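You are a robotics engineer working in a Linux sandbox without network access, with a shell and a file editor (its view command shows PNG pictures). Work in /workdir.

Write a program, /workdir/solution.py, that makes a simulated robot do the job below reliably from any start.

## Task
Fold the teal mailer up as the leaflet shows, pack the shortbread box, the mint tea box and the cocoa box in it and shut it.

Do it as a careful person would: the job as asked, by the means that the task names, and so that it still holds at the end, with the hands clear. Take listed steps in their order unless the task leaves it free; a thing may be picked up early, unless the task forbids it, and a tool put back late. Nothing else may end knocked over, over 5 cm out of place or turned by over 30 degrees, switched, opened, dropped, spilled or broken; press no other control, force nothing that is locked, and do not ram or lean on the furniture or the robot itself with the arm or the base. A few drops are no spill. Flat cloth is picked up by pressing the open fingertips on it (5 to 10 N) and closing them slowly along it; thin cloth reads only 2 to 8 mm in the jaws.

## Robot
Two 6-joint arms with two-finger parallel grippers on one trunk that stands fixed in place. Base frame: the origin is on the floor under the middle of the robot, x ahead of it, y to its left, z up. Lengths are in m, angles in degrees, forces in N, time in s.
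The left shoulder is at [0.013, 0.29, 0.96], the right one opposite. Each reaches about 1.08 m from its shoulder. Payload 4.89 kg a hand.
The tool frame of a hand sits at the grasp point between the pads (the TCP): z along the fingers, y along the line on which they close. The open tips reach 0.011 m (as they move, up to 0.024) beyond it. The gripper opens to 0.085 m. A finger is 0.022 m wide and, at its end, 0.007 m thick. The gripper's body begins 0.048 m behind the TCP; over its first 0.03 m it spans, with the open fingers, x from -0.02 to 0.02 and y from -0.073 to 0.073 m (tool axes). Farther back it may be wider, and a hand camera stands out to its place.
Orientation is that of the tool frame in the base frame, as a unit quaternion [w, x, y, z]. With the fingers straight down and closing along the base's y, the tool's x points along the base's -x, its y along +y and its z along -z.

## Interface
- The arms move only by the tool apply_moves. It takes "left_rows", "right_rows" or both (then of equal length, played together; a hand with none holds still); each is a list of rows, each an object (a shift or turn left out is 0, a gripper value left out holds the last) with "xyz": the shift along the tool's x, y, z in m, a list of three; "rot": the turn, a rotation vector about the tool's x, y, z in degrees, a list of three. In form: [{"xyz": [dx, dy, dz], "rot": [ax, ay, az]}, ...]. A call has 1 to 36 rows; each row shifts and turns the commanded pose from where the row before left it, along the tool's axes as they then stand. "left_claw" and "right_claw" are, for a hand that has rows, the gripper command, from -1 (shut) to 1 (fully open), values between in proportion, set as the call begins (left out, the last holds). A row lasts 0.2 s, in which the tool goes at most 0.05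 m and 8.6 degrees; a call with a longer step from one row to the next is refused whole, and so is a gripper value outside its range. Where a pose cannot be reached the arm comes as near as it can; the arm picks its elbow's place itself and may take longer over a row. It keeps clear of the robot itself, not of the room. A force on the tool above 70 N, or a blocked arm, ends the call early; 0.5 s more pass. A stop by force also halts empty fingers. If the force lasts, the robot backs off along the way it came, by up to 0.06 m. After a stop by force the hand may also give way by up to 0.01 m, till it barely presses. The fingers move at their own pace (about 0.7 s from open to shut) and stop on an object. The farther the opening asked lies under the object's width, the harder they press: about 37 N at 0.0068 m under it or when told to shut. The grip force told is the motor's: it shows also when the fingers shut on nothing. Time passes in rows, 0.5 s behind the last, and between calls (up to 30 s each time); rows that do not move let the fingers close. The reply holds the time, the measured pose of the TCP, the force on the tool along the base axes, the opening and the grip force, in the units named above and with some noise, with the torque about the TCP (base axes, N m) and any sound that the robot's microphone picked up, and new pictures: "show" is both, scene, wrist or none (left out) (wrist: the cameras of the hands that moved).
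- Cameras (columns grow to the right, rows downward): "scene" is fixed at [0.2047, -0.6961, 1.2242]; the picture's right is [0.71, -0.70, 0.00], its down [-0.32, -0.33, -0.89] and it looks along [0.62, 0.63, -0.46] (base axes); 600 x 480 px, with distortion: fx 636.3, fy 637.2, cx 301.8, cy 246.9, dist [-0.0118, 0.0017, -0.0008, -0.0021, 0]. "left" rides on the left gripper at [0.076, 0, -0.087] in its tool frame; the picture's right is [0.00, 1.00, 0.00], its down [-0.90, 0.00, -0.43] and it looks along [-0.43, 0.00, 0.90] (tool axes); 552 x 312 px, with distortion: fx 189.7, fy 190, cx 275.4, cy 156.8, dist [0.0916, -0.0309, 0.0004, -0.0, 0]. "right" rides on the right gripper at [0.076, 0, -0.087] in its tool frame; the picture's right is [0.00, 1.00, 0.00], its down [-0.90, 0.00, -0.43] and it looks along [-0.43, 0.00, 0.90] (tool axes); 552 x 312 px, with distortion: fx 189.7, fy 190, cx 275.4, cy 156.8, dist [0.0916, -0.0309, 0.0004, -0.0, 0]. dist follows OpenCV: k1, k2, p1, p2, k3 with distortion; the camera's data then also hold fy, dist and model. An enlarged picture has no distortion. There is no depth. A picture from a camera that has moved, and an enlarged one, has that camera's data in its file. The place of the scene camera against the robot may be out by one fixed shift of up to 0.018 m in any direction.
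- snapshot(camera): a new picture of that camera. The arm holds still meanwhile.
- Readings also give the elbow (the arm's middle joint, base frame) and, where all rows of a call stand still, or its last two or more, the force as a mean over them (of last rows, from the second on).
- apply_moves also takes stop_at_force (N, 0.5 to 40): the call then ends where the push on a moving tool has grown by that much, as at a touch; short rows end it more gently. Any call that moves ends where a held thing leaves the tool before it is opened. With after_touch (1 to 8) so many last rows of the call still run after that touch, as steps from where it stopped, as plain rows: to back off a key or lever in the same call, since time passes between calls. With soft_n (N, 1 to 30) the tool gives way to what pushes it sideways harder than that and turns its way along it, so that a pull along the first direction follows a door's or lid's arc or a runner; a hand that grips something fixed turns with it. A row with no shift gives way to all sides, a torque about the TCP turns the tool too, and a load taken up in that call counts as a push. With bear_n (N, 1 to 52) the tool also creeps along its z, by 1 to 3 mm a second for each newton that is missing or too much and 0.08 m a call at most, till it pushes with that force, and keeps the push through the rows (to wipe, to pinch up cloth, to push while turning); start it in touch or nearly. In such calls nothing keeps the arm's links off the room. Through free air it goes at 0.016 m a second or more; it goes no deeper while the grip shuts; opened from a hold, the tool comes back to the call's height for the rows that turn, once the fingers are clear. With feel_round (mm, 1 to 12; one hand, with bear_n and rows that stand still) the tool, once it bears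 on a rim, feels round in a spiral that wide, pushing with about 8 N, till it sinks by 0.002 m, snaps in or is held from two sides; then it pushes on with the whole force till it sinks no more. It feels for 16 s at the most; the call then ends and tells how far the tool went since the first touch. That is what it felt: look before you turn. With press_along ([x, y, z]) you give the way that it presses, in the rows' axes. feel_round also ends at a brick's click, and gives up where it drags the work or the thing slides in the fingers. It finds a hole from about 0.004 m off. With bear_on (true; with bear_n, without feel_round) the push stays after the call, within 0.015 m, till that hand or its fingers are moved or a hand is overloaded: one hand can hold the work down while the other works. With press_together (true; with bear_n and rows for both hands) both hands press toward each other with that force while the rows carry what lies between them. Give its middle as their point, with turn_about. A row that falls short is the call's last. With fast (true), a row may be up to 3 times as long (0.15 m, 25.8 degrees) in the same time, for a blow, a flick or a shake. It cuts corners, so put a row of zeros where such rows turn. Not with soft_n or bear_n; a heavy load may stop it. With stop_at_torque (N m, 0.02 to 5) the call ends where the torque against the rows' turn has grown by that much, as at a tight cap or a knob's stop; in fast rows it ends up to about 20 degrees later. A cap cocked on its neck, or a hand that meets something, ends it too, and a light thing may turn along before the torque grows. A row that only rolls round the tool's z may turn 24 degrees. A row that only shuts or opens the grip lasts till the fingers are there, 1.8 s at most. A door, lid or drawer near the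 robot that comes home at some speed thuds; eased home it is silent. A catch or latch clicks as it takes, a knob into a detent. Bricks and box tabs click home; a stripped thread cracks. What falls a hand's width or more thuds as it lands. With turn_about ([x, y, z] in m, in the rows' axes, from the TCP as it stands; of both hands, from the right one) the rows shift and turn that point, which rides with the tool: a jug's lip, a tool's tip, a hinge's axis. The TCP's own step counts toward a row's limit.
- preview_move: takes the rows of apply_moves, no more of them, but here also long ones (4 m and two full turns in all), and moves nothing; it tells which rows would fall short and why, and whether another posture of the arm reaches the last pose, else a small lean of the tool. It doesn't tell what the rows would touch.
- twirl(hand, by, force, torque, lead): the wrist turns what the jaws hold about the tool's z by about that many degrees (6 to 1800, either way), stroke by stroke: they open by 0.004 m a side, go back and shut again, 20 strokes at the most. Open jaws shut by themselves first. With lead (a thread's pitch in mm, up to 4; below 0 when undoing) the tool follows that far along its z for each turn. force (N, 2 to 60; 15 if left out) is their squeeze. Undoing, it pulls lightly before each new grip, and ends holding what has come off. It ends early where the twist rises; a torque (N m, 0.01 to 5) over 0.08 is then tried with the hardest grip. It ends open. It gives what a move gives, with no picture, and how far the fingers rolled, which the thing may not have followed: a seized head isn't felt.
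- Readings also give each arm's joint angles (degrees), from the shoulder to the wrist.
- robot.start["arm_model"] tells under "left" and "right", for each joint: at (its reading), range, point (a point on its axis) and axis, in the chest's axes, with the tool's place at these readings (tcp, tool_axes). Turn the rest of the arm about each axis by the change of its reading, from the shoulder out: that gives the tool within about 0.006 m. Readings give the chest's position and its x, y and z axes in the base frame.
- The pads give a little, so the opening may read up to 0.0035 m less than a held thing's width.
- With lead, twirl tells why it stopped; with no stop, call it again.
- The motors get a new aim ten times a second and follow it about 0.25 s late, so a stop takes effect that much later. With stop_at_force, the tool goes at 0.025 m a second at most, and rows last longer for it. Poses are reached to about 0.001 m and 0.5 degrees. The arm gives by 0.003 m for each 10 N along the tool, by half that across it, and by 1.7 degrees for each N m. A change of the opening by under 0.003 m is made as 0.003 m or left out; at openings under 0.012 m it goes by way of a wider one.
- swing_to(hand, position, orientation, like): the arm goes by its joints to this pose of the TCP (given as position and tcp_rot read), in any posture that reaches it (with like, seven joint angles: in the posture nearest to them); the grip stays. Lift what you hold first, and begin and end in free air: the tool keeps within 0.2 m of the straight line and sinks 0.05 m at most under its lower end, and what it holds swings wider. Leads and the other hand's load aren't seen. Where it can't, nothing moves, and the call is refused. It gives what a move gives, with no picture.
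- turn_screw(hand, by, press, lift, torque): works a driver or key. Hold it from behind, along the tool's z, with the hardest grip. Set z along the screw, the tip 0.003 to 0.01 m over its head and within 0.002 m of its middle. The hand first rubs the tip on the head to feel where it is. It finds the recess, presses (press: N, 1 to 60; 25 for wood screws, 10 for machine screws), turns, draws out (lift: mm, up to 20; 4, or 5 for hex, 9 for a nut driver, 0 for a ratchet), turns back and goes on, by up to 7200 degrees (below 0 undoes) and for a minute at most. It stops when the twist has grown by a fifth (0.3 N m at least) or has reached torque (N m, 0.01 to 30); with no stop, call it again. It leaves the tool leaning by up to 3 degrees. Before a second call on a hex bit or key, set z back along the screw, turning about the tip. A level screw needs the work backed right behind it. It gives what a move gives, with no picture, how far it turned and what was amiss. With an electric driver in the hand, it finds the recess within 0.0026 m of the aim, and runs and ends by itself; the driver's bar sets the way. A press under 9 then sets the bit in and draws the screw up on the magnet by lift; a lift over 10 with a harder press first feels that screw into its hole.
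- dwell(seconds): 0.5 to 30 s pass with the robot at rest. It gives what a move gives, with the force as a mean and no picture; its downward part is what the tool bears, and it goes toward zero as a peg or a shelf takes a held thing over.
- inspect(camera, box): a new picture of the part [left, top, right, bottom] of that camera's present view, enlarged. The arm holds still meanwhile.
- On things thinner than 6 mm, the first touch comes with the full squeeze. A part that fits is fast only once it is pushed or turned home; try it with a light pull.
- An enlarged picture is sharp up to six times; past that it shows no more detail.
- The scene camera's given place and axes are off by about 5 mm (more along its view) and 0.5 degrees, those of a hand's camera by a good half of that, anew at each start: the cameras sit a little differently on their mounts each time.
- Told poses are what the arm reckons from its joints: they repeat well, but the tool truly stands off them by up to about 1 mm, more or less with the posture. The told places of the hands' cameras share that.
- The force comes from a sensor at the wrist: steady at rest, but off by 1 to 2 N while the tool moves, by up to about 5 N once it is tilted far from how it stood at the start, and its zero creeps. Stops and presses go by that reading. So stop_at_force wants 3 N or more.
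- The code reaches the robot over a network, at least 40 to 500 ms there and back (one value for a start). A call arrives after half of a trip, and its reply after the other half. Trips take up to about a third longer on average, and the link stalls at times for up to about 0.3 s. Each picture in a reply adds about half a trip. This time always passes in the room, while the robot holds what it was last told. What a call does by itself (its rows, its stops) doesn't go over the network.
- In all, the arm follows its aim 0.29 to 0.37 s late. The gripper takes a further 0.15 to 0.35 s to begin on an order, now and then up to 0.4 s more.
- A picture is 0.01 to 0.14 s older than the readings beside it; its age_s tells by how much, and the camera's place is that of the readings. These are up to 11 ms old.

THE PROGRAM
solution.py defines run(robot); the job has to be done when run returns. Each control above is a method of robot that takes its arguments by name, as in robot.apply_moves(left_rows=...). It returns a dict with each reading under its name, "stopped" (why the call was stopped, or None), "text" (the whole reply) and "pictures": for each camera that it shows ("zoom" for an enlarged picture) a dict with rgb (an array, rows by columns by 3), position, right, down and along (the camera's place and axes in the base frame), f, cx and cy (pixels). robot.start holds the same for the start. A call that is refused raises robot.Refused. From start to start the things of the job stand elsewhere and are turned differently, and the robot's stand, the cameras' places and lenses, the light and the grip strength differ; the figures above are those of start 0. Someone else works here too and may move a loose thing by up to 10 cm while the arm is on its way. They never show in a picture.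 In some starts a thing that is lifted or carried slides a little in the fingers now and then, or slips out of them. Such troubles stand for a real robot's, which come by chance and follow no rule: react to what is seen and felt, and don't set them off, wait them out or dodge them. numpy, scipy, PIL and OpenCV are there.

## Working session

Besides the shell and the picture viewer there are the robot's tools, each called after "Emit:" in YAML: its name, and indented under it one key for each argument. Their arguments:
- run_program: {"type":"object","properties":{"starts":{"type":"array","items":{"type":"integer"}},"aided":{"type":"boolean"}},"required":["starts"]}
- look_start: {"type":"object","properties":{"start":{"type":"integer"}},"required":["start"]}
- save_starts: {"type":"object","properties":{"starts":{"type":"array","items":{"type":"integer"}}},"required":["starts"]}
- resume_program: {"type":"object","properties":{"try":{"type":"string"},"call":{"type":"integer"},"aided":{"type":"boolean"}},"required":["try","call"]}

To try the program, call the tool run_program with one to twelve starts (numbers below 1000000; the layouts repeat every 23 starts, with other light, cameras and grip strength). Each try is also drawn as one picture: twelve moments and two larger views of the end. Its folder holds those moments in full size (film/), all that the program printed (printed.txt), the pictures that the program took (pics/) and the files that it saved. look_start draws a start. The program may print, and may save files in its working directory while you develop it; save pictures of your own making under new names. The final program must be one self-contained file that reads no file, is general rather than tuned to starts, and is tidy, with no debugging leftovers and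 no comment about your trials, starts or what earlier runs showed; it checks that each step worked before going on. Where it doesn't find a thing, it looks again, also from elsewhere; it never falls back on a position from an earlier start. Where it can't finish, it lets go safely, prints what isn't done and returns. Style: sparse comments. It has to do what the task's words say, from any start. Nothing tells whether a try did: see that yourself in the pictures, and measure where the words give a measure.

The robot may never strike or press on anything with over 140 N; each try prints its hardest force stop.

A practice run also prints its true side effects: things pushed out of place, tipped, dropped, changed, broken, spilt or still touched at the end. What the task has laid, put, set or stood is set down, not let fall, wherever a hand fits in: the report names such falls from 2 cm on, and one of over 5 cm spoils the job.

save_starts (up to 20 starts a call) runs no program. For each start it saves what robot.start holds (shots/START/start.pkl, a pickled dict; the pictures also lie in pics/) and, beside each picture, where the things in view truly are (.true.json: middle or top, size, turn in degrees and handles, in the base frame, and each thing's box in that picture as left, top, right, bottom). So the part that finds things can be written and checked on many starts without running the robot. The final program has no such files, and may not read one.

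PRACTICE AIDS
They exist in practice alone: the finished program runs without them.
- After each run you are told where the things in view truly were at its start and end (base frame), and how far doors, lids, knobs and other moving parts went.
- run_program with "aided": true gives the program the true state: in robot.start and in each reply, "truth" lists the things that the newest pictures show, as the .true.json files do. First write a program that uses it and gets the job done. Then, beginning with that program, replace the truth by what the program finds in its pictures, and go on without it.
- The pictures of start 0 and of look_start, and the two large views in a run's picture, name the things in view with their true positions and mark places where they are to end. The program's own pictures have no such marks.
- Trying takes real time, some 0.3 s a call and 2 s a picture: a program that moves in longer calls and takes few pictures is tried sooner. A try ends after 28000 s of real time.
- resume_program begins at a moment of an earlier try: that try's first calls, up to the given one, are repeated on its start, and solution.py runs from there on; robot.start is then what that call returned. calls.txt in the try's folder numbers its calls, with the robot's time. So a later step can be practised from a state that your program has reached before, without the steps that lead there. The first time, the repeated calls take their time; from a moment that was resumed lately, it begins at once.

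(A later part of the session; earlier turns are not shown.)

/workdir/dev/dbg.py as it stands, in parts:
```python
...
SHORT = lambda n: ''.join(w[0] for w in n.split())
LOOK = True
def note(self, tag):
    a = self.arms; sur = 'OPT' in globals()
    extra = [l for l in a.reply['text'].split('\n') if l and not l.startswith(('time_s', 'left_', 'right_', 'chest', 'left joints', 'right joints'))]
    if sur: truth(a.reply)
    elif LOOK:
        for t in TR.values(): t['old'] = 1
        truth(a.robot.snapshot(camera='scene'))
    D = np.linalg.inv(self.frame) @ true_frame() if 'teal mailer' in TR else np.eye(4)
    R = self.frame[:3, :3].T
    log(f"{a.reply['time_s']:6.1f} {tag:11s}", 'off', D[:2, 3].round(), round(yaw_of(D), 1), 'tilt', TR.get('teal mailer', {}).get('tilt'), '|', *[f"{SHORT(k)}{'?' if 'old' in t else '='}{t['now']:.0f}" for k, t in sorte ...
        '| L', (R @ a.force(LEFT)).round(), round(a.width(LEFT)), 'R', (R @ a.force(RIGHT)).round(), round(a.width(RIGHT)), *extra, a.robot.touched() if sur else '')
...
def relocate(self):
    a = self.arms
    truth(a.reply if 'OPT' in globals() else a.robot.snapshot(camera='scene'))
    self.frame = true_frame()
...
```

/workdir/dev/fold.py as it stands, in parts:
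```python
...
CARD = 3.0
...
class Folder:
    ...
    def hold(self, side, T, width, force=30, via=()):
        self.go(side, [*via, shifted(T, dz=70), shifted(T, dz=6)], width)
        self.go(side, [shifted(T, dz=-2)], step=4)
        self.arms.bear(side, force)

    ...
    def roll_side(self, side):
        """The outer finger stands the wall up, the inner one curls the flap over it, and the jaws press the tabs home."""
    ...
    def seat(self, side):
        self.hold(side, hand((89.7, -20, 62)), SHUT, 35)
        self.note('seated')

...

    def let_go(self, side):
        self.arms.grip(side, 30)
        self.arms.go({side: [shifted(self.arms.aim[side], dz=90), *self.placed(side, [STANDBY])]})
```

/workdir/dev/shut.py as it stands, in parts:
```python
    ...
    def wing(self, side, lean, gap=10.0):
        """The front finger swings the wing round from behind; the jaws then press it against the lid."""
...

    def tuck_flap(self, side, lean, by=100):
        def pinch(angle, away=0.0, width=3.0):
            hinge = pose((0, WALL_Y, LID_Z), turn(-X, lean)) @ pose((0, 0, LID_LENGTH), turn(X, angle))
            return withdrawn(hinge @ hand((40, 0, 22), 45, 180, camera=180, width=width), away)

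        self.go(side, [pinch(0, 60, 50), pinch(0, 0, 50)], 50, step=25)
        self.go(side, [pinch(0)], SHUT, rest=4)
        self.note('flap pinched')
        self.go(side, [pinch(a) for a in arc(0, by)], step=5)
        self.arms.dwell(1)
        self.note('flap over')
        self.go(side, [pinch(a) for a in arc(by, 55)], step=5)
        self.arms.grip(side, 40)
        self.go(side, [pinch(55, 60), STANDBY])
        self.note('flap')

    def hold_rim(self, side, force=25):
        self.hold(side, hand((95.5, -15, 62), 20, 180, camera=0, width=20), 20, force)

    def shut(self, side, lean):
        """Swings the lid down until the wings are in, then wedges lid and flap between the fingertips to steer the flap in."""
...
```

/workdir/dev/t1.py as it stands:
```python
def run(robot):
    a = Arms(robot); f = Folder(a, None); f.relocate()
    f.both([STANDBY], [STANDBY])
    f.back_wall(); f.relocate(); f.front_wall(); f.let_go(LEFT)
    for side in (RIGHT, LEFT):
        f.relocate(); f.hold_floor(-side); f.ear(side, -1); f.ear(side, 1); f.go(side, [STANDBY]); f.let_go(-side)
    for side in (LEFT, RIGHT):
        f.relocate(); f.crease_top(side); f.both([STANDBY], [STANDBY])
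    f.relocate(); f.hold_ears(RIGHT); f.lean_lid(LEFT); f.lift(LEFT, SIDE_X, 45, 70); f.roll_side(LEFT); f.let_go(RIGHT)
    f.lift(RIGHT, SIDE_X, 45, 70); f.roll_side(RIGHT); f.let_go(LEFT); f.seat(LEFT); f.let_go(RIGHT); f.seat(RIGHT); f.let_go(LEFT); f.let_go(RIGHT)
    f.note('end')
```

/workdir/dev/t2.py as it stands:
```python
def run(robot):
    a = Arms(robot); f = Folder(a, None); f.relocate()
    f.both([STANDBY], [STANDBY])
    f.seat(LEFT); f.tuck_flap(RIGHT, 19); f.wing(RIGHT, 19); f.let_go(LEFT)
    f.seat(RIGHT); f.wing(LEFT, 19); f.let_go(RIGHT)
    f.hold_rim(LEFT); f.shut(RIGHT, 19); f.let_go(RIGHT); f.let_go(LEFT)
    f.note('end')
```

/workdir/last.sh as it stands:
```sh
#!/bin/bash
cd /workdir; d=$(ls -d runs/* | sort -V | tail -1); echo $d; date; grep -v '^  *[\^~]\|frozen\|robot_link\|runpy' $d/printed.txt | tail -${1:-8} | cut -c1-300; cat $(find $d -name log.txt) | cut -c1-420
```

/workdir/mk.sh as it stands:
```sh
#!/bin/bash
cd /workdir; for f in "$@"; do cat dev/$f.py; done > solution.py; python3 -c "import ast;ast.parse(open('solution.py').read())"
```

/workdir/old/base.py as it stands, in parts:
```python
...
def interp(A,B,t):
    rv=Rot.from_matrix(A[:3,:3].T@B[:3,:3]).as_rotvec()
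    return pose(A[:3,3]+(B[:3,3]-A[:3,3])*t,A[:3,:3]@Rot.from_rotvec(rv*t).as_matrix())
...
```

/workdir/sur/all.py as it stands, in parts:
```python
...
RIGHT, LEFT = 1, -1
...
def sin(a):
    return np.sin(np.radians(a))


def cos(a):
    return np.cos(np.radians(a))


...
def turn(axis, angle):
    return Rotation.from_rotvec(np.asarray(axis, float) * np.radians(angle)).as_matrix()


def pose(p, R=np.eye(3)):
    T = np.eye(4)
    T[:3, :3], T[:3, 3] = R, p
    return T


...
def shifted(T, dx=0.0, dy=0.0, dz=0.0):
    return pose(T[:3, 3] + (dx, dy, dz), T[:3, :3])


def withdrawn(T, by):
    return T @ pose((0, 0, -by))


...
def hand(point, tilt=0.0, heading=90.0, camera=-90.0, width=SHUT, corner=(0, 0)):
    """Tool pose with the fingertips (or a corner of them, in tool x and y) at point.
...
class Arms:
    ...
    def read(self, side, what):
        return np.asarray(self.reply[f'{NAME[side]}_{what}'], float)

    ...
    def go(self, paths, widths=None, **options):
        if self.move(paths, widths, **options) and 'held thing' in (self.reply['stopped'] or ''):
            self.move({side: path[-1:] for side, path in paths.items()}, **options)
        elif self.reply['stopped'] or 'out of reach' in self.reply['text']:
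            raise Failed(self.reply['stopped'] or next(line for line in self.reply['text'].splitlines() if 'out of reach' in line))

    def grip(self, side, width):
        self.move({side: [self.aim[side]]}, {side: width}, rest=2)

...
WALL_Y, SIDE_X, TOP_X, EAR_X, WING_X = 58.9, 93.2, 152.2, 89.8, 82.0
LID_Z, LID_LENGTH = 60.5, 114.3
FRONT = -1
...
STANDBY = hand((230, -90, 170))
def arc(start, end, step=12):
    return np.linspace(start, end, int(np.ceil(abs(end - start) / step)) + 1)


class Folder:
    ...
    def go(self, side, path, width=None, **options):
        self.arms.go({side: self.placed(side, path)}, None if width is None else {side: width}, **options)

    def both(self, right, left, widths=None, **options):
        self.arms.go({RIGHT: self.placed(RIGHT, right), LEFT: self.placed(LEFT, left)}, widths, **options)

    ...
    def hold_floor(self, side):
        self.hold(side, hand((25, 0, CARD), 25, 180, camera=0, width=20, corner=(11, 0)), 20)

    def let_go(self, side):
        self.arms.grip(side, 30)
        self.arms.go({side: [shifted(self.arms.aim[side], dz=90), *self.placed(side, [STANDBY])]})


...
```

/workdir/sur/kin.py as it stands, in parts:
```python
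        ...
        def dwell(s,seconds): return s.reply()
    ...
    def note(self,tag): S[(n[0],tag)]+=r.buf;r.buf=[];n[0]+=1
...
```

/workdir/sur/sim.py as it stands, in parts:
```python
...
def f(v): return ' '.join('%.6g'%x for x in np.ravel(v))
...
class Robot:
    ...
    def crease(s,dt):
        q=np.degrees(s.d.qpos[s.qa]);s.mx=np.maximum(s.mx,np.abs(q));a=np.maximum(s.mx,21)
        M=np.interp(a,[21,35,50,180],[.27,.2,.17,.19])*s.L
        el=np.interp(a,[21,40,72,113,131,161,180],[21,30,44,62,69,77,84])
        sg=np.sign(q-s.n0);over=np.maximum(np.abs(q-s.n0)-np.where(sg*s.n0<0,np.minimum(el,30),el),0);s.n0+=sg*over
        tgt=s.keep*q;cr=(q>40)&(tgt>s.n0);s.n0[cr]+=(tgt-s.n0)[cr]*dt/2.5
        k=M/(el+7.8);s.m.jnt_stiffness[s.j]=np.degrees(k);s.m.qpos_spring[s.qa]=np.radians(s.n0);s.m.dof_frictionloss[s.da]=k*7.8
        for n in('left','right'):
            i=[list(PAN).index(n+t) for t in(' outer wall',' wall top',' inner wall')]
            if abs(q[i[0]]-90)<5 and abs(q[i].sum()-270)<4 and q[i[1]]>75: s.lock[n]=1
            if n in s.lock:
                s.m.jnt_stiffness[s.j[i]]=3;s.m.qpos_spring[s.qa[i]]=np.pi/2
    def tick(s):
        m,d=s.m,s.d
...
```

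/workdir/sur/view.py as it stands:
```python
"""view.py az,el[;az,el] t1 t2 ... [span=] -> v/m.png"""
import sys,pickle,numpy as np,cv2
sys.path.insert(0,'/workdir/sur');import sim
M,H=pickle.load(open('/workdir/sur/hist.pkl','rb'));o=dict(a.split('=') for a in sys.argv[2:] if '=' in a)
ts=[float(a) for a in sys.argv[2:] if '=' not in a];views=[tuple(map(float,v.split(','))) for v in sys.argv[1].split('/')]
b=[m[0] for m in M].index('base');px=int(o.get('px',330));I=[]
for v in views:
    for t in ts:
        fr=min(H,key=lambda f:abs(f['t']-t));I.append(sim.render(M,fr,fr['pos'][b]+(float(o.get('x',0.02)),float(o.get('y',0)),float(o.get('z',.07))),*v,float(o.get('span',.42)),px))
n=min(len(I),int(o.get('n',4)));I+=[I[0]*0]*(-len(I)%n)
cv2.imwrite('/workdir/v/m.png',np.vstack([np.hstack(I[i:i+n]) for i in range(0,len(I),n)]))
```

```bash
cd /workdir; python3 - <<'E'
s=open('dev/shut.py').read()
a=s.index("    def tuck_flap");b=s.index("    def hold_rim")
s=s[:a]+'''    def tuck_flap(self, side, lean, by=100):
        """The half-open jaws twist the flap over like a fork, which leaves it free to slide."""
        def fork(angle, twist=0.0, width=18.0, offset=0.0):
            hinge = pose((0, WALL_Y, LID_Z), turn(-X, lean)) @ pose((0, 0, LID_LENGTH), turn(X, angle))
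            edge = pose((0, 1.5 + offset, 52), turn(X, twist))
            return hinge @ edge @ hand((40, 0, -20), 45, 180, camera=180, width=width, corner=(0, -FRONT * width / 2))

        start = fork(0, 0, 60, 28)
        self.go(side, [withdrawn(start, 60), start], 60, step=25)
        self.go(side, [fork(0, offset=7)], 18, rest=3)
        self.note('flap forked')
        self.go(side, [fork(a, np.interp(a, [50, 100], [27, 12])) for a in arc(0, by)], step=5)
        self.arms.dwell(1)
        self.note('flap over')
        self.go(side, [fork(a, 0, offset=np.interp(a, [55, 80], [7, 0])) for a in arc(by, 55)], step=6)
        self.arms.grip(side, 45)
        self.go(side, [withdrawn(fork(55, offset=7), 60), STANDBY])
        self.note('flap')

'''+s[b:]
open('dev/shut.py','w').write(s)
open('dev/t2.py','w').write('''def run(robot):
    a = Arms(robot); f = Folder(a, None); f.relocate()
    f.both([STANDBY], [STANDBY])
    f.hold_floor(LEFT); f.tuck_flap(RIGHT, 19); f.wing(RIGHT, 19); f.let_go(LEFT)
    f.hold_floor(RIGHT); f.wing(LEFT, 19); f.let_go(RIGHT)
    f.hold_rim(LEFT); f.shut(RIGHT, 19); f.let_go(RIGHT); f.let_go(LEFT)
    f.note('end')
''')
E
sed -i "s/if abs(t.get('now', 0)) > 1.5\]/if abs(t.get('now', 0)) > 1.5 and not (HIDE and SHORT(k) in HIDE)]/; s/^LOOK = True/LOOK = True; HIDE = []/" dev/dbg.py
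sed -i '1i HIDE = "lbe lfe liw low lwt rbe rfe riw row rwt".split()' dev/t2.py
python3 sur/run.py core fold shut dbg t2 folded=1 2>&1 | cut -c1-400; python3 sur/kin.py core fold shut dbg t2
```

```text
  12.8 flap forked off [-0.  0.] 0.0 tilt 0.0 | bw=84 fw=84 l=-13 | L [ 3. -0. 30.] 20 R [0. 0. 0.] 18 [R:pad1~tuck flap 0] peak 30
  18.7 flap over   off [-0.  0.] 0.0 tilt 0.0 | bw=85 fw=84 l=-10 tf=98 | L [ 2. -0. 30.] 20 R [-0. -0.  3.] 18 [R:pad1~tuck flap 7] [R:pad-1~tuck flap 6] peak 30
  26.0 flap        off [-1.  0.] 0.0 tilt 0.0 | bw=84 fw=84 l=-11 tf=56 | L [ 1. -0. 30.] 20 R [0. 0. 0.] 45 [R:pad1~tuck flap 2] peak 30
  34.6 wing 90     off [-1. -0.] 0.0 tilt 0.0 | bw=88 fw=84 l=-10 rlw=92 tf=55 | L [ 0. -1. 30.] 20 R [2. 1. 0.] 48 [R:back-1~R lid wing 3] [L:link1~lid 3] [R:pad-1~R lid wing 3] peak 30
  36.3 wing in     off [-1.  0.] 0.0 tilt 0.0 | bw=84 fw=84 l=-12 rlw=136 tf=55 | L [-0. -0. 30.] 20 R [ 2. -1.  0.] 48 [L:link1~lid 1] [R:pad-1~R lid wing 4] peak 30
  42.0 wing over   off [-1. -0.] 0.0 tilt 0.0 | bw=88 fw=84 l=-14 rlw=170 tf=54 | L [-0. -0. 30.] 20 R [ 0.  1. -1.] 10 [R:pad-1~R lid wing 8] [R:pad1~lid 6] peak 30
  49.1 wing        off [-1.  0.] 0.0 tilt 0.0 | bw=84 fw=84 l=-16 rlw=99 tf=53 | L [-0. -0. 30.] 20 R [0. 0. 0.] 68 [R:pad1~lid 3] [R:pad-1~R lid wing 3] peak 30
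  68.8 wing 90     off [1. 1.] 1.4 tilt 0.0 | bw=84 fw=84 llw=92 l=-15 rlw=94 tf=52 | L [-2.  2.  0.] 48 R [-2. -1. 30.] 20 [R:link-1~R lid wing 3] [R:palm~R lid wing 8] [L:back1~L lid wing 3] [L:pad1~L lid wing 3] [L:pad-1~lid 2] peak 53
  70.5 wing in     off [2. 1.] 1.4 tilt 0.0 | bw=84 fw=84 llw=119 l=-22 rlw=94 tf=52 | L [-1. -1.  1.] 48 R [-2. -0. 30.] 20 [R:palm~R lid wing 1] [L:pad1~L lid wing 4] [L:pad-1~lid 2] peak 30
  76.2 wing over   off [ 1. -1.] 2.8 tilt 0.0 | bw=86 fw=84 llw=168 l=-16 rlw=91 tf=51 | L [-3.  8. -4.] 11 R [-0. -9. 30.] 20 [L:pad-1~lid 15] [L:pad1~L lid wing 14] [R:palm~R lid wing 11] peak 35
  83.3 wing        off [ 1. -0.] 2.8 tilt 0.0 | bw=84 fw=84 llw=98 l=-18 rlw=91 tf=51 | L [0. 0. 0.] 68 R [-0. -3. 30.] 20 [L:pad-1~lid 6] [R:palm~R lid wing 5] [L:pad1~L lid wing 3] peak 31
 101.2 lid 60      off [ 2. -0.] 2.7 tilt 0.0 | bw=91 fw=84 llw=98 l=29 rlw=91 tf=53 | L [-6. -0. 25.] 20 R [1. 1. 1.] 48 [L:pad1~L wall top 18] [L:pad-1~L wall top 8] [R:back1~tuck flap 6] [R:back1~lid 14] [R:fol1~tuck flap 1] peak 50
 103.1 lid 28      off [ 2. -0.] 2.7 tilt 0.0 | bw=91 fw=84 llw=97 l=60 rlw=91 tf=53 | L [-6. -0. 25.] 20 R [0. 0. 2.] 48 [R:back1~lid 3] [L:pad1~L wall top 18] [L:pad-1~L wall top 8] [R:pad1~lid 3] peak 26
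 106.0 lid off     off [ 2. -0.] 2.7 tilt 0.0 | bw=91 fw=84 llw=97 l=35 rlw=91 tf=52 | L [-7. -0. 25.] 20 R [0. 0. 0.] 48 [R:pad1~lid 1] [L:pad1~L wall top 18] [L:pad-1~L wall top 8] [R:back1~lid 0] peak 26
 109.9 wedged      off [ 3. -0.] 2.7 tilt 0.0 | bw=86 fw=84 llw=97 l=70 rlw=91 tf=95 | L [-7.  0. 25.] 20 R [ 1. -4.  2.] 48 [L:pad1~L wall top 18] [L:pad-1~L wall top 8] [R:pad1~tuck flap 5] peak 26
 111.6 entered     off [3. 0.] 2.8 tilt 0.0 | bw=86 fw=84 llw=97 l=81 rlw=91 tf=90 | L [-7.  0. 25.] 20 R [ 1. -3.  1.] 48 [R:pad1~tuck flap 5] [L:pad1~L wall top 18] [L:pad-1~L wall top 8] peak 26
 113.5 down        off [3. 0.] 2.8 tilt 0.0 | bw=86 fw=84 llw=97 l=94 rlw=91 tf=84 | L [-7. -0. 25.] 20 R [0. 1. 2.] 48 [R:pad1~tuck flap 3] [L:pad1~L wall top 18] [L:pad-1~L wall top 8] [R:pad-1~lid 5] peak 26
 114.2 released    off [3. 0.] 2.8 tilt 0.0 | bw=86 fw=84 llw=97 l=94 rlw=91 tf=84 | L [-7. -0. 25.] 20 R [0. 0. 0.] 48 [L:pad1~L wall top 18] [L:pad-1~L wall top 8] peak 26
 120.9 pressed     off [4. 0.] 2.8 tilt 0.0 | bw=86 fw=84 llw=97 l=97 rlw=91 tf=82 | L [-7. -0. 25.] 20 R [ 1.  0. 15.] 45 [L:pad1~L wall top 18] [L:pad-1~L wall top 8] [R:pad1~lid 4] [R:pad-1~lid 3] peak 26
 128.5 end         off [8. 1.] 2.0 tilt 0.0 | bw=85 fw=84 llw=97 l=97 rlw=91 tf=82 | L [0. 0. 0.] 30 R [0. 0. 0.] 30 [R:pad1~lid 7] [R:pad-1~lid 7] [L:pad1~L wall top 24] [L:pad-1~L wall top 8] [L:pad1~L outer wall 22] peak 26
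 real 14
(1, 'flap over') q3-6 ['68..124', '99..267', '45..67', '-71..92'] arms 136 stand 223 table 93 BAD
```

```bash
cd /workdir; tail -4 runs/024_start19/log.txt | cut -c1-300; python3 sur/view.py 90,0 101.2 103 106 107.5 108.5 109.9 111.6 113.5 x=0 z=0.1 span=0.32
```

```text
 425.1 held        off [1. 5.] 0.0 tilt 0 | bw?90 fw=90 lbe=90 lfe=90 liw=99 low=90 lwt=81 l?-19 rbe=90 rfe=90 riw=100 row=90 rwt=81 | L [-1.  3. 19.] 9 R [ 4. -3. 22.] 9 
 438.0 seated      off [1. 5.] 0.0 tilt 0 | bw?90 fw?90 lbe=90 lfe=90 liw=87 low=90 lwt=94 l?-19 rbe=90 rfe=90 riw=100 row=90 rwt=81 | L [-3. -7. 34.] 0 R [ 3. -2. 21.] 9 
 450.7 seated      off [1. 6.] 0.0 tilt 0 | bw?90 fw?90 lbe=90 lfe=90 liw=86 low=90 lwt=94 l?-19 rbe=90 rfe=90 riw=86 row=90 rwt=94 | L [-2. -5. 33.] 0 R [-1. -6. 34.] 0 
 462.6 end         off [-2.  6.] 0.0 tilt 0 | bw?90 fw?90 lbe=90 lfe=90 liw=85 low=90 lwt=94 l?-19 rbe?90 rfe=90 riw=86 row=90 rwt=93 | L [-1.  1.  0.] 30 R [-1.  1. -1.] 30 
```

View /workdir/v/m.png

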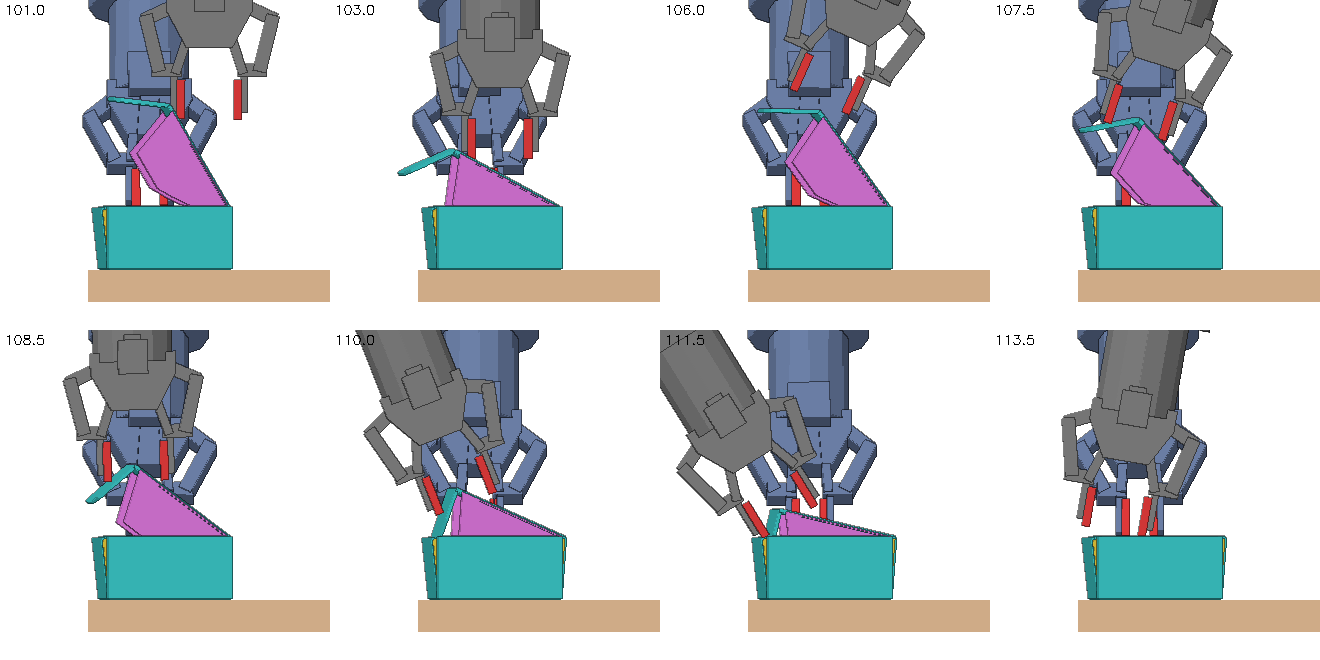

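```bash
cd /workdir; python3 - <<'E'
s=open('dev/shut.py').read()
a=s.index("    def hold_rim")
s=s[:a]+'''    def hold_tray(self, side):
        self.hold(side, hand((30, -28, CARD), 15, 90, width=20, corner=(11, 0)), 20)

    def hold_rim(self, side, force=25):
        self.hold(side, hand((95.5, -15, 62), 20, 180, camera=0, width=20), 20, force)

    def shut(self, side, lean, x=15.0):
        """Swings the lid down until the wings are in, then steers the flap in with one finger on it and one on the lid."""
        def on_lid(opening, along):
            return np.array([x, WALL_Y - along * cos(opening) + 1.5 * sin(opening), LID_Z + along * sin(opening) + 1.5 * cos(opening)])

        def pusher(opening):
            return hand(on_lid(opening, 98), camera=0, width=width, corner=(0, -FRONT * (width / 2 + 7)))

        def straddle(opening, flap, reach=45.0):
            along = LID_LENGTH + 1.5 * np.tan(np.radians(flap / 2)) + reach * cos(flap) - np.sqrt(width ** 2 - (reach * sin(flap)) ** 2)
            return presser(opening, along, np.degrees(np.arcsin(reach * sin(flap) / width)) - opening)

        def presser(opening, along, tilt):
            return hand(on_lid(opening, along), tilt, 90, camera=0, width=width, corner=(0, FRONT * width / 2))

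        width = 64.0
        start = shifted(pusher(90 + lean), dy=18)
        self.go(side, [shifted(start, dx=100, dy=-100, dz=90), shifted(start, dz=90), start], width)
        self.go(side, [pusher(a) for a in arc(90 + lean, 60)], step=10)
        self.note('lid 60')
        self.go(side, [pusher(a) for a in arc(60, 42)], step=10)
        self.note('lid 42')
        self.go(side, [pusher(a) for a in arc(42, 68)] + [shifted(pusher(68), dy=10, dz=45), withdrawn(straddle(62, 56), 30)], step=15)
        self.note('lid off')
        self.go(side, [straddle(62, 56), straddle(52, 56), straddle(44, 60), straddle(37, 75), straddle(33, 90), straddle(32, 100), straddle(32, 110)], step=5)
        self.note('wedged')
        self.go(side, [straddle(28, 110), straddle(24, 109, 42)], step=3)
        self.note('entered')
        self.go(side, [presser(18, 62, 6), presser(9, 64, -1), presser(0, 64, -8)], step=4)
        self.note('down')
        self.arms.dwell(5)
        self.go(side, [presser(20, 64, -8), shifted(presser(20, 64, -8), dz=40)], step=5)
        self.note('released')
'''
open('dev/shut.py','w').write(s)
s=open('dev/fold.py').read()
s=s.replace('''    def let_go(self, side):
        self.arms.grip(side, 30)
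''','''    def let_go(self, side, width=None):
        if width:
            self.arms.grip(side, width)
''')
open('dev/fold.py','w').write(s)
s=open('dev/t1.py').read()
s=s.replace("f.roll_side(LEFT); f.let_go(RIGHT)","f.roll_side(LEFT); f.let_go(RIGHT, 30)").replace("f.let_go(LEFT); f.seat(LEFT); f.let_go(RIGHT); f.seat(RIGHT)","f.let_go(LEFT, 30); f.seat(LEFT); f.let_go(RIGHT, 30); f.seat(RIGHT)")
open('dev/t1.py','w').write(s)
s=open('dev/t2.py').read().replace('hold_floor','hold_tray');open('dev/t2.py','w').write(s)
s=open('sur/sim.py').read()
s=s.replace("""                s.m.jnt_stiffness[s.j[i]]=3;s.m.qpos_spring[s.qa[i]]=np.pi/2
""","""                if len(s.lock)==2: i+=[0,1]
                s.m.jnt_stiffness[s.j[i]]=3;s.m.qpos_spring[s.qa[i]]=np.pi/2
""");open('sur/sim.py','w').write(s)
E
python3 sur/run.py core fold shut dbg t2 folded=1 2>&1 | cut -c1-400; python3 sur/kin.py core fold shut dbg t2
```

```text
  11.6 flap forked off [-0. -0.] 0.0 tilt 0.0 | bw=90 fw=90 l=-18 | L [ 0.  2. 30.] 20 R [0. 0. 0.] 18  peak 30
  17.5 flap over   off [-0. -0.] 0.0 tilt 0.0 | bw=90 fw=90 l=-18 tf=99 | L [ 0.  1. 30.] 20 R [-0. -0.  3.] 18 [R:pad1~tuck flap 5] [R:pad-1~tuck flap 6] peak 30
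  24.8 flap        off [-0. -0.] 0.1 tilt 0.0 | bw=90 fw=90 l=-17 tf=56 | L [ 0.  0. 30.] 20 R [0. 0. 0.] 45 [R:pad1~tuck flap 1] peak 30
  33.4 wing 90     off [-0. -0.] 0.0 tilt 0.0 | bw=91 fw=90 l=3 rlw=92 tf=55 | L [-1. -0. 30.] 20 R [ 6.  2. -1.] 48 [R:back-1~R lid wing 3] [R:pad-1~R lid wing 6] peak 30
  35.1 wing in     off [-0. -0.] 0.1 tilt 0.0 | bw=89 fw=90 l=-16 rlw=142 tf=55 | L [-1. -0. 30.] 20 R [ 2. -1.  1.] 48 [R:pad-1~R lid wing 7] peak 30
  40.8 wing over   off [-0. -0.] 0.1 tilt 0.0 | bw=90 fw=90 l=-19 rlw=169 tf=55 | L [-0.  0. 30.] 20 R [-0. -0. -0.] 10 [R:pad-1~R lid wing 3] [R:pad1~lid 3] peak 30
  47.9 wing        off [-0. -0.] 0.1 tilt 0.0 | bw=90 fw=90 l=-19 rlw=99 tf=54 | L [-0.  0. 30.] 20 R [0. 0. 0.] 68 [R:pad-1~R lid wing 2] [R:pad1~lid 1] peak 30
  63.9 wing 90     off [ 0. -1.] 0.0 tilt 0.0 | bw=91 fw=90 llw=90 l=5 rlw=98 tf=53 | L [-8.  2. -2.] 48 R [ 1.  1. 30.] 20 [L:back1~L lid wing 4] [L:pad1~L lid wing 9] peak 30
  65.6 wing in     off [ 0. -1.] -0.2 tilt 0.0 | bw=89 fw=90 llw=142 l=-16 rlw=98 tf=53 | L [-2. -1.  1.] 48 R [ 2.  2. 30.] 20 [L:pad1~L lid wing 9] peak 30
  71.3 wing over   off [ 0. -1.] -0.2 tilt 0.0 | bw=90 fw=90 llw=169 l=-19 rlw=98 tf=53 | L [-0. -0. -0.] 10 R [ 1.  1. 30.] 20 [L:pad1~L lid wing 3] [L:pad-1~lid 4] peak 30
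  78.4 wing        off [ 0. -1.] -0.2 tilt 0.0 | bw=90 fw=90 llw=99 l=-19 rlw=98 tf=53 | L [0. 0. 0.] 68 R [ 0.  0. 30.] 20 [L:pad1~L lid wing 2] [L:pad-1~lid 0] peak 30
  93.8 lid 60      off [ 1. -1.] -0.2 tilt 0.0 | bw=91 fw=90 llw=98 l=29 rlw=97 tf=52 | L [-6.  0. 25.] 20 R [0. 1. 1.] 64 [L:pad1~L wall top 13] [L:pad-1~L wall top 13] [R:fol1~tuck flap 1] [R:back1~lid 2] peak 26
  95.3 lid 42      off [ 1. -1.] -0.2 tilt 0.0 | bw=91 fw=90 llw=98 l=46 rlw=97 tf=52 | L [-6. -0. 25.] 20 R [0. 0. 2.] 64 [R:back1~lid 2] [L:pad1~L wall top 13] [L:pad-1~L wall top 13] [R:pad1~lid 2] peak 26
  98.4 lid off     off [ 1. -1.] -0.2 tilt 0.0 | bw=91 fw=90 llw=98 l=25 rlw=97 tf=52 | L [-6. -0. 25.] 20 R [0. 0. 0.] 64 [R:pad1~lid 2] [L:pad1~L wall top 13] [L:pad-1~L wall top 13] [R:back1~lid 1] peak 26
 104.1 wedged      off [ 2. -1.] -0.2 tilt 0.0 | bw=91 fw=90 llw=98 l=56 rlw=97 tf=111 | L [-7.  0. 25.] 20 R [ 1. -3.  2.] 64 [L:pad1~L wall top 13] [L:pad-1~L wall top 13] [R:pad1~tuck flap 3] [R:pad-1~lid 1] peak 26
 105.6 entered     off [ 2. -0.] -0.1 tilt 0.0 | bw=91 fw=90 llw=98 l=63 rlw=97 tf=110 | L [-7.  0. 25.] 20 R [ 1. -2.  4.] 64 [R:pad-1~lid 3] [R:pad1~tuck flap 3] [L:pad1~L wall top 13] [L:pad-1~L wall top 13] peak 26
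 107.5 down        off [ 2. -1.] -0.1 tilt 0.0 | bw=91 fw=89 llw=98 l=89 rlw=97 tf=91 | L [-7.  0. 25.] 20 R [0. 1. 3.] 64 [R:pad-1~lid 3] [R:pad1~tuck flap 4] [L:pad1~L wall top 13] [L:pad-1~L wall top 13] peak 26
 115.6 released    off [ 3. -1.] -0.1 tilt 0.0 | bw=91 fw=89 llw=97 l=89 rlw=97 tf=90 | L [-7. -0. 25.] 20 R [0. 0. 0.] 64 [R:pad-1~lid 1] [L:pad1~L wall top 13] [L:pad-1~L wall top 13] peak 26
 122.2 end         off [ 4. -1.] -0.1 tilt 0.0 | bw=91 fw=90 llw=97 l=89 rlw=96 tf=90 | L [0. 0. 0.] 20 R [0. 0. 0.] 64 [L:pad1~L wall top 13] [L:pad-1~L wall top 13] peak 26
 real 14
(1, 'flap over') q3-6 ['68..124', '99..267', '45..98', '27..92'] arms 61 stand 190 table 100 BAD
```

```bash
cd /workdir; ./mk.sh core fold shut dbg t2; tail -3 runs/024_start19/calls.txt
```

```text
205 459.8 s apply_moves
206 462.6 s apply_moves
207 463.1 s snapshot
```

Emit:
resume_program:
  try: "024_start19"
  call: 181
  aided: true

```text
start 19: the program crashed; ended at 414 s after 2 calls; force stops 1, the hardest at 87 N; side effects: tea mailer right inner is still touched; tea mailer left side is still touched; tea mailer left inner is still touched; picture: runs/025_start19/film.png
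truly, at the start (base frame, m): teal mailer middle [0.722, -0.105, 0.741], turned -92.0 degrees; shortbread box middle [0.722, -0.377, 0.755], turned -18.0 degrees; teal mailer inside top [0.726, -0.106, 0.743], turned -92.0 degrees; mint tea box middle [0.832, 0.192, 0.758], turned 29.0 degrees; cocoa box middle [0.965, -0.348, 0.757], turned -90.0 degrees; teal mailer right inner wall middle [0.714, -0.293, 0.741], turned to 0.0 degrees (shut 90.0, open 0.0); teal mailer right wall top middle [0.716, -0.261, 0.741], turned to 0.0 degrees (shut 90.0, open 0.0); teal mailer right front ear middle [0.63, -0.218, 0.741], turned to -0.0 degrees (shut 90.0, open 0.0); teal mailer right outer wall middle [0.717, -0.228, 0.741], turned to -0.0 degrees (shut 90.0, open 0.0); teal mailer left front ear middle [0.64, 0.014, 0.741], turned to -0.0 degrees (shut 90.0, open 0.0); teal mailer left inner wall middle [0.73, 0.083, 0.741], turned to 0.0 degrees (shut 90.0, open 0.0); teal mailer left wall top middle [0.729, 0.05, 0.741], turned to 0.0 degrees (shut 90.0, open 0.0); teal mailer right back ear middle [0.804, -0.225, 0.741], turned to 0.0 degrees (shut 90.0, open 0.0); teal mailer left outer wall middle [0.727, 0.018, 0.741], turned to -0.0 degrees (shut 90.0, open 0.0); teal mailer front wall middle [0.634, -0.102, 0.741], turned to 0.0 degrees (shut 90.0, open 0.0); teal mailer right lid wing middle [0.894, -0.216, 0.741], turned to 0.0 degrees (shut 90.0, open 0.0)
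truly, at the end (base frame, m): teal mailer middle [0.58, -0.049, 0.783], turned -92.0 degrees; shortbread box middle [0.722, -0.377, 0.755], turned -18.0 degrees; teal mailer inside top [0.584, -0.049, 0.784], turned -92.0 degrees; mint tea box middle [0.832, 0.192, 0.758], turned 29.0 degrees; cocoa box middle [0.965, -0.348, 0.757], turned -90.0 degrees; teal mailer left outer wall middle [0.582, 0.044, 0.813], turned to 89.6 degrees (shut 90.0, open 0.0); teal mailer left inner wall middle [0.582, 0.038, 0.814], turned to 99.1 degrees (shut 90.0, open 0.0); teal mailer right outer wall middle [0.577, -0.142, 0.812], turned to 90.0 degrees (shut 90.0, open 0.0); teal mailer right inner wall middle [0.577, -0.136, 0.814], turned to 111.4 degrees (shut 90.0, open 0.0); teal mailer right wall top middle [0.577, -0.139, 0.842], turned to 68.6 degrees (shut 90.0, open 0.0); teal mailer left front ear middle [0.549, 0.042, 0.811], turned to 89.5 degrees (shut 90.0, open 0.0); teal mailer left wall top middle [0.582, 0.041, 0.843], turned to 81.4 degrees (shut 90.0, open 0.0); teal mailer right front ear middle [0.544, -0.138, 0.81], turned to 89.6 degrees (shut 90.0, open 0.0); teal mailer left back ear middle [0.615, 0.04, 0.812], turned to 89.5 degrees (shut 90.0, open 0.0); teal mailer right back ear middle [0.61, -0.14, 0.81], turned to 89.6 degrees (shut 90.0, open 0.0); teal mailer front wall middle [0.521, -0.047, 0.811], turned to 89.8 degrees (shut 90.0, open 0.0)
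truly, parts that move: teal mailer right inner wall turns from 90 (shut) to 0 (open) degrees: 0 at the start, 0 to 111.7 on the way, 111.4 at the end; teal mailer right wall top turns from 90 (shut) to 0 (open) degrees: 0 at the start, 0 to 99.7 on the way, 68.6 at the end; teal mailer right front ear turns from 90 (shut) to 0 (open) degrees: -0 at the start, -2.1 to 145.7 on the way, 89.6 at the end; teal mailer right outer wall turns from 90 (shut) to 0 (open) degrees: -0 at the start, -0 to 90.4 on the way, 90 at the end; teal mailer left front ear turns from 90 (shut) to 0 (open) degrees: -0 at the start, -2.1 to 147.4 on the way, 89.5 at the end; teal mailer left inner wall turns from 90 (shut) to 0 (open) degrees: 0 at the start, 0 to 109.5 on the way, 99.1 at the end; teal mailer left wall top turns from 90 (shut) to 0 (open) degrees: 0 at the start, 0 to 94 on the way, 81.4 at the end; teal mailer right back ear turns from 90 (shut) to 0 (open) degrees: 0 at the start, -0.8 to 147.7 on the way, 89.6 at the end
Traceback (most recent call last):
  File "solution.py", line 483, in run
    f.both([STANDBY], [STANDBY])
    ~~~~~~^^^^^^^^^^^^^^^^^^^^^^
  File "solution.py", line 215, in both
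    self.arms.go({RIGHT: self.placed(RIGHT, right), LEFT: self.placed(LEFT, left)}, widths, **options)
    ~~~~~~~~~~~~^^^^^^^^^^^^^^^^^^^^^^^^^^^^^^^^^^^^^^^^^^^^^^^^^^^^^^^^^^^^^^^^^^^^^^^^^^^^^^^^^^^^^^
  File "solution.py", line 176, in go
    raise Failed(self.reply['stopped'] or next(line for line in self.reply['text'].splitlines() if 'out of reach' in line))
<run_path>.Failed: stopped in row 4 (right hand): the force on the tool passed its limit at 87 N (the readings are from after the stop); the commanded pose is now the measured one
```

```bash
cd /workdir; ./last.sh
```

```text
runs/025_start19
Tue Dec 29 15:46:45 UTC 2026
Traceback (most recent call last):
  File "solution.py", line 483, in run
    f.both([STANDBY], [STANDBY])
  File "solution.py", line 215, in both
    self.arms.go({RIGHT: self.placed(RIGHT, right), LEFT: self.placed(LEFT, left)}, widths, **options)
  File "solution.py", line 176, in go
    raise Failed(self.reply['stopped'] or next(line for line in self.reply['text'].splitlines() if 'out of reach' in line))
<run_path>.Failed: stopped in row 4 (right hand): the force on the tool passed its limit at 87 N (the readings are from after the stop); the commanded pose is now the measured one
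```

Emit:
resume_program:
  try: "024_start19"
  call: 207
  aided: true

```text
start 19: the program ran to its end; ended at 630 s after 67 calls; force stops 0; side effects: none; picture: runs/026_start19/film.png
truly, at the start (base frame, m): teal mailer middle [0.722, -0.105, 0.741], turned -92.0 degrees; shortbread box middle [0.722, -0.377, 0.755], turned -18.0 degrees; teal mailer inside top [0.726, -0.106, 0.743], turned -92.0 degrees; mint tea box middle [0.832, 0.192, 0.758], turned 29.0 degrees; cocoa box middle [0.965, -0.348, 0.757], turned -90.0 degrees; teal mailer right inner wall middle [0.714, -0.293, 0.741], turned to 0.0 degrees (shut 90.0, open 0.0); teal mailer right wall top middle [0.716, -0.261, 0.741], turned to 0.0 degrees (shut 90.0, open 0.0); teal mailer right front ear middle [0.63, -0.218, 0.741], turned to -0.0 degrees (shut 90.0, open 0.0); teal mailer right outer wall middle [0.717, -0.228, 0.741], turned to -0.0 degrees (shut 90.0, open 0.0); teal mailer left front ear middle [0.64, 0.014, 0.741], turned to -0.0 degrees (shut 90.0, open 0.0); teal mailer left inner wall middle [0.73, 0.083, 0.741], turned to 0.0 degrees (shut 90.0, open 0.0); teal mailer left wall top middle [0.729, 0.05, 0.741], turned to 0.0 degrees (shut 90.0, open 0.0); teal mailer right back ear middle [0.804, -0.225, 0.741], turned to 0.0 degrees (shut 90.0, open 0.0); teal mailer left outer wall middle [0.727, 0.018, 0.741], turned to -0.0 degrees (shut 90.0, open 0.0); teal mailer front wall middle [0.634, -0.102, 0.741], turned to 0.0 degrees (shut 90.0, open 0.0); teal mailer right lid wing middle [0.894, -0.216, 0.741], turned to 0.0 degrees (shut 90.0, open 0.0)
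truly, at the end (base frame, m): teal mailer middle [0.61, -0.061, 0.741], turned -93.0 degrees; shortbread box middle [0.722, -0.377, 0.755], turned -18.0 degrees; teal mailer inside top [0.614, -0.062, 0.743], turned -93.0 degrees; mint tea box middle [0.832, 0.192, 0.758], turned 29.0 degrees; cocoa box middle [0.965, -0.348, 0.757], turned -90.0 degrees; teal mailer left wall top middle [0.614, 0.029, 0.8], turned to 93.8 degrees (shut 90.0, open 0.0); teal mailer right wall top middle [0.605, -0.151, 0.8], turned to 92.8 degrees (shut 90.0, open 0.0); teal mailer left front ear middle [0.581, 0.03, 0.77], turned to 89.5 degrees (shut 90.0, open 0.0); teal mailer left outer wall middle [0.614, 0.032, 0.771], turned to 89.5 degrees (shut 90.0, open 0.0); teal mailer right outer wall middle [0.605, -0.155, 0.771], turned to 89.5 degrees (shut 90.0, open 0.0); teal mailer left inner wall middle [0.614, 0.025, 0.771], turned to 85.5 degrees (shut 90.0, open 0.0); teal mailer right inner wall middle [0.606, -0.148, 0.771], turned to 86.5 degrees (shut 90.0, open 0.0); teal mailer right lid wing middle [0.606, -0.139, 0.777], turned to 102.0 degrees (shut 90.0, open 0.0); teal mailer lid middle [0.61, -0.061, 0.798], turned to 91.0 degrees (shut 90.0, open 0.0); teal mailer front wall middle [0.55, -0.059, 0.771], turned to 89.2 degrees (shut 90.0, open 0.0); teal mailer tuck flap middle [0.553, -0.059, 0.77], turned to 88.6 degrees (shut 90.0, open 0.0)
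truly, parts that move: teal mailer right inner wall turns from 90 (shut) to 0 (open) degrees: 0 at the start, 0 to 108.3 on the way, 86.5 at the end; teal mailer right wall top turns from 90 (shut) to 0 (open) degrees: 0 at the start, 0 to 99.4 on the way, 92.8 at the end; teal mailer right front ear turns from 90 (shut) to 0 (open) degrees: -0 at the start, -0 to 90 on the way, 89.5 at the end; teal mailer right outer wall turns from 90 (shut) to 0 (open) degrees: -0 at the start, -0 to 90.4 on the way, 89.5 at the end; teal mailer left front ear turns from 90 (shut) to 0 (open) degrees: -0 at the start, -0 to 90 on the way, 89.5 at the end; teal mailer left inner wall turns from 90 (shut) to 0 (open) degrees: 0 at the start, 0 to 99.4 on the way, 85.5 at the end; teal mailer left wall top turns from 90 (shut) to 0 (open) degrees: 0 at the start, 0 to 93.9 on the way, 93.8 at the end; teal mailer right back ear turns from 90 (shut) to 0 (open) degrees: 0 at the start, 0 to 0 on the way, 0 at the end
```

```bash
cd /workdir; ./last.sh
```

```text
runs/026_start19
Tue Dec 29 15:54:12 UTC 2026
 478.3 flap forked off [-0.  1.] 0.0 tilt 0 | bw=90 fw=90 l=-19 | L [-5. -3. 30.] 21 R [-0.  0. -1.] 18 
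 486.3 flap over   off [-0.  1.] 0.0 tilt 0 | bw=90 fw=90 l=-19 tf=97 | L [-4. -3. 29.] 20 R [ 2. -3.  1.] 17 
 497.1 flap        off [1. 1.] 0.0 tilt 0 | bw=90 fw=90 l=-18 tf?97 | L [-2. -2. 31.] 21 R [-1.  0.  0.] 45 
 507.3 wing 90     off [1. 1.] 0.0 tilt 0 | bw=91 fw=90 l=-9 rlw=94 tf?97 | L [-2. -2. 31.] 21 R [ 2.  1. -2.] 48 
 510.2 wing in     off [1. 1.] 0.0 tilt 0 | bw=90 fw=90 l=-19 rlw=141 tf=55 | L [-2. -2. 31.] 21 R [ 1. -1. -1.] 48 
 518.6 wing over   off [1. 1.] 0.0 tilt 0 | bw=90 fw=90 l=-18 rlw=172 tf=55 | L [-2. -1. 31.] 21 R [ 1.  1. -1.] 9 
 528.8 wing        off [1. 1.] 0.0 tilt 0 | bw=90 fw=90 l=-19 rlw?172 tf?55 | L [-2. -1. 31.] 21 R [-1.  1.  0.] 68 
 548.8 wing 90     off [1. 1.] 0.0 tilt 0 | bw=91 fw=90 llw=90 l=-9 rlw?172 tf?55 | L [-4.  2. -2.] 48 R [ 2. -4. 30.] 20 
 551.7 wing in     off [1. 1.] 0.0 tilt 0 | bw=90 fw=90 llw=140 l=-18 rlw?172 tf=55 | L [-2. -0. -0.] 48 R [ 2. -4. 30.] 20 
 560.2 wing over   off [1. 1.] 0.0 tilt 0 | bw=90 fw=90 llw=169 l=-17 rlw?172 tf=55 | L [-1.  1. -1.] 11 R [ 2. -4. 29.] 20 
 570.5 wing        off [1. 1.] 0.0 tilt 0 | bw=90 fw=90 llw?169 l?-17 rlw=102 tf?55 | L [-1.  2. -0.] 68 R [ 2. -4. 29.] 20 
 590.5 lid 60      off [1. 3.] 0.0 tilt 0 | bw=91 fw=90 llw=100 l=30 rlw=102 tf=55 | L [-3. -1. 24.] 19 R [-1.  4.  1.] 64 
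 593.2 lid 42      off [2. 3.] 0.0 tilt 0 | bw=91 fw?90 llw=100 l=47 rlw=102 tf=55 | L [-3. -1. 24.] 19 R [-2.  3.  2.] 64 
 598.4 lid off     off [2. 3.] 0.0 tilt 0 | bw=91 fw=90 llw=100 l=23 rlw=102 tf=55 | L [-2. -1. 24.] 19 R [-2.  2. -0.] 64 
 605.3 wedged      off [2. 3.] 0.0 tilt 0 | bw?91 fw=90 llw=100 l=59 rlw=102 tf=105 | L [-2. -1. 24.] 19 R [-1. -3.  4.] 65 
 607.9 entered     off [2. 3.] 0.0 tilt 0 | bw?91 fw=90 llw=100 l=65 rlw=102 tf=105 | L [-2. -1. 24.] 19 R [ 1. -1.  5.] 66 
 611.1 down        off [2. 2.] -1.0 tilt 0 | bw?91 fw=89 llw=100 l=91 rlw?102 tf=89 | L [-2. -2. 25.] 19 R [-0.  2.  3.] 64 
 621.3 released    off [2. 2.] -1.0 tilt 0 | bw?91 fw=89 llw=100 l=91 rlw?102 tf=89 | L [-2. -1. 24.] 19 R [-1.  1. -0.] 64 
 629.6 end         off [2. 2.] -1.0 tilt 0 | bw?91 fw?89 llw=100 l=91 rlw?102 tf?89 | L [1. 2. 0.] 20 R [-1.  1.  0.] 64 
```

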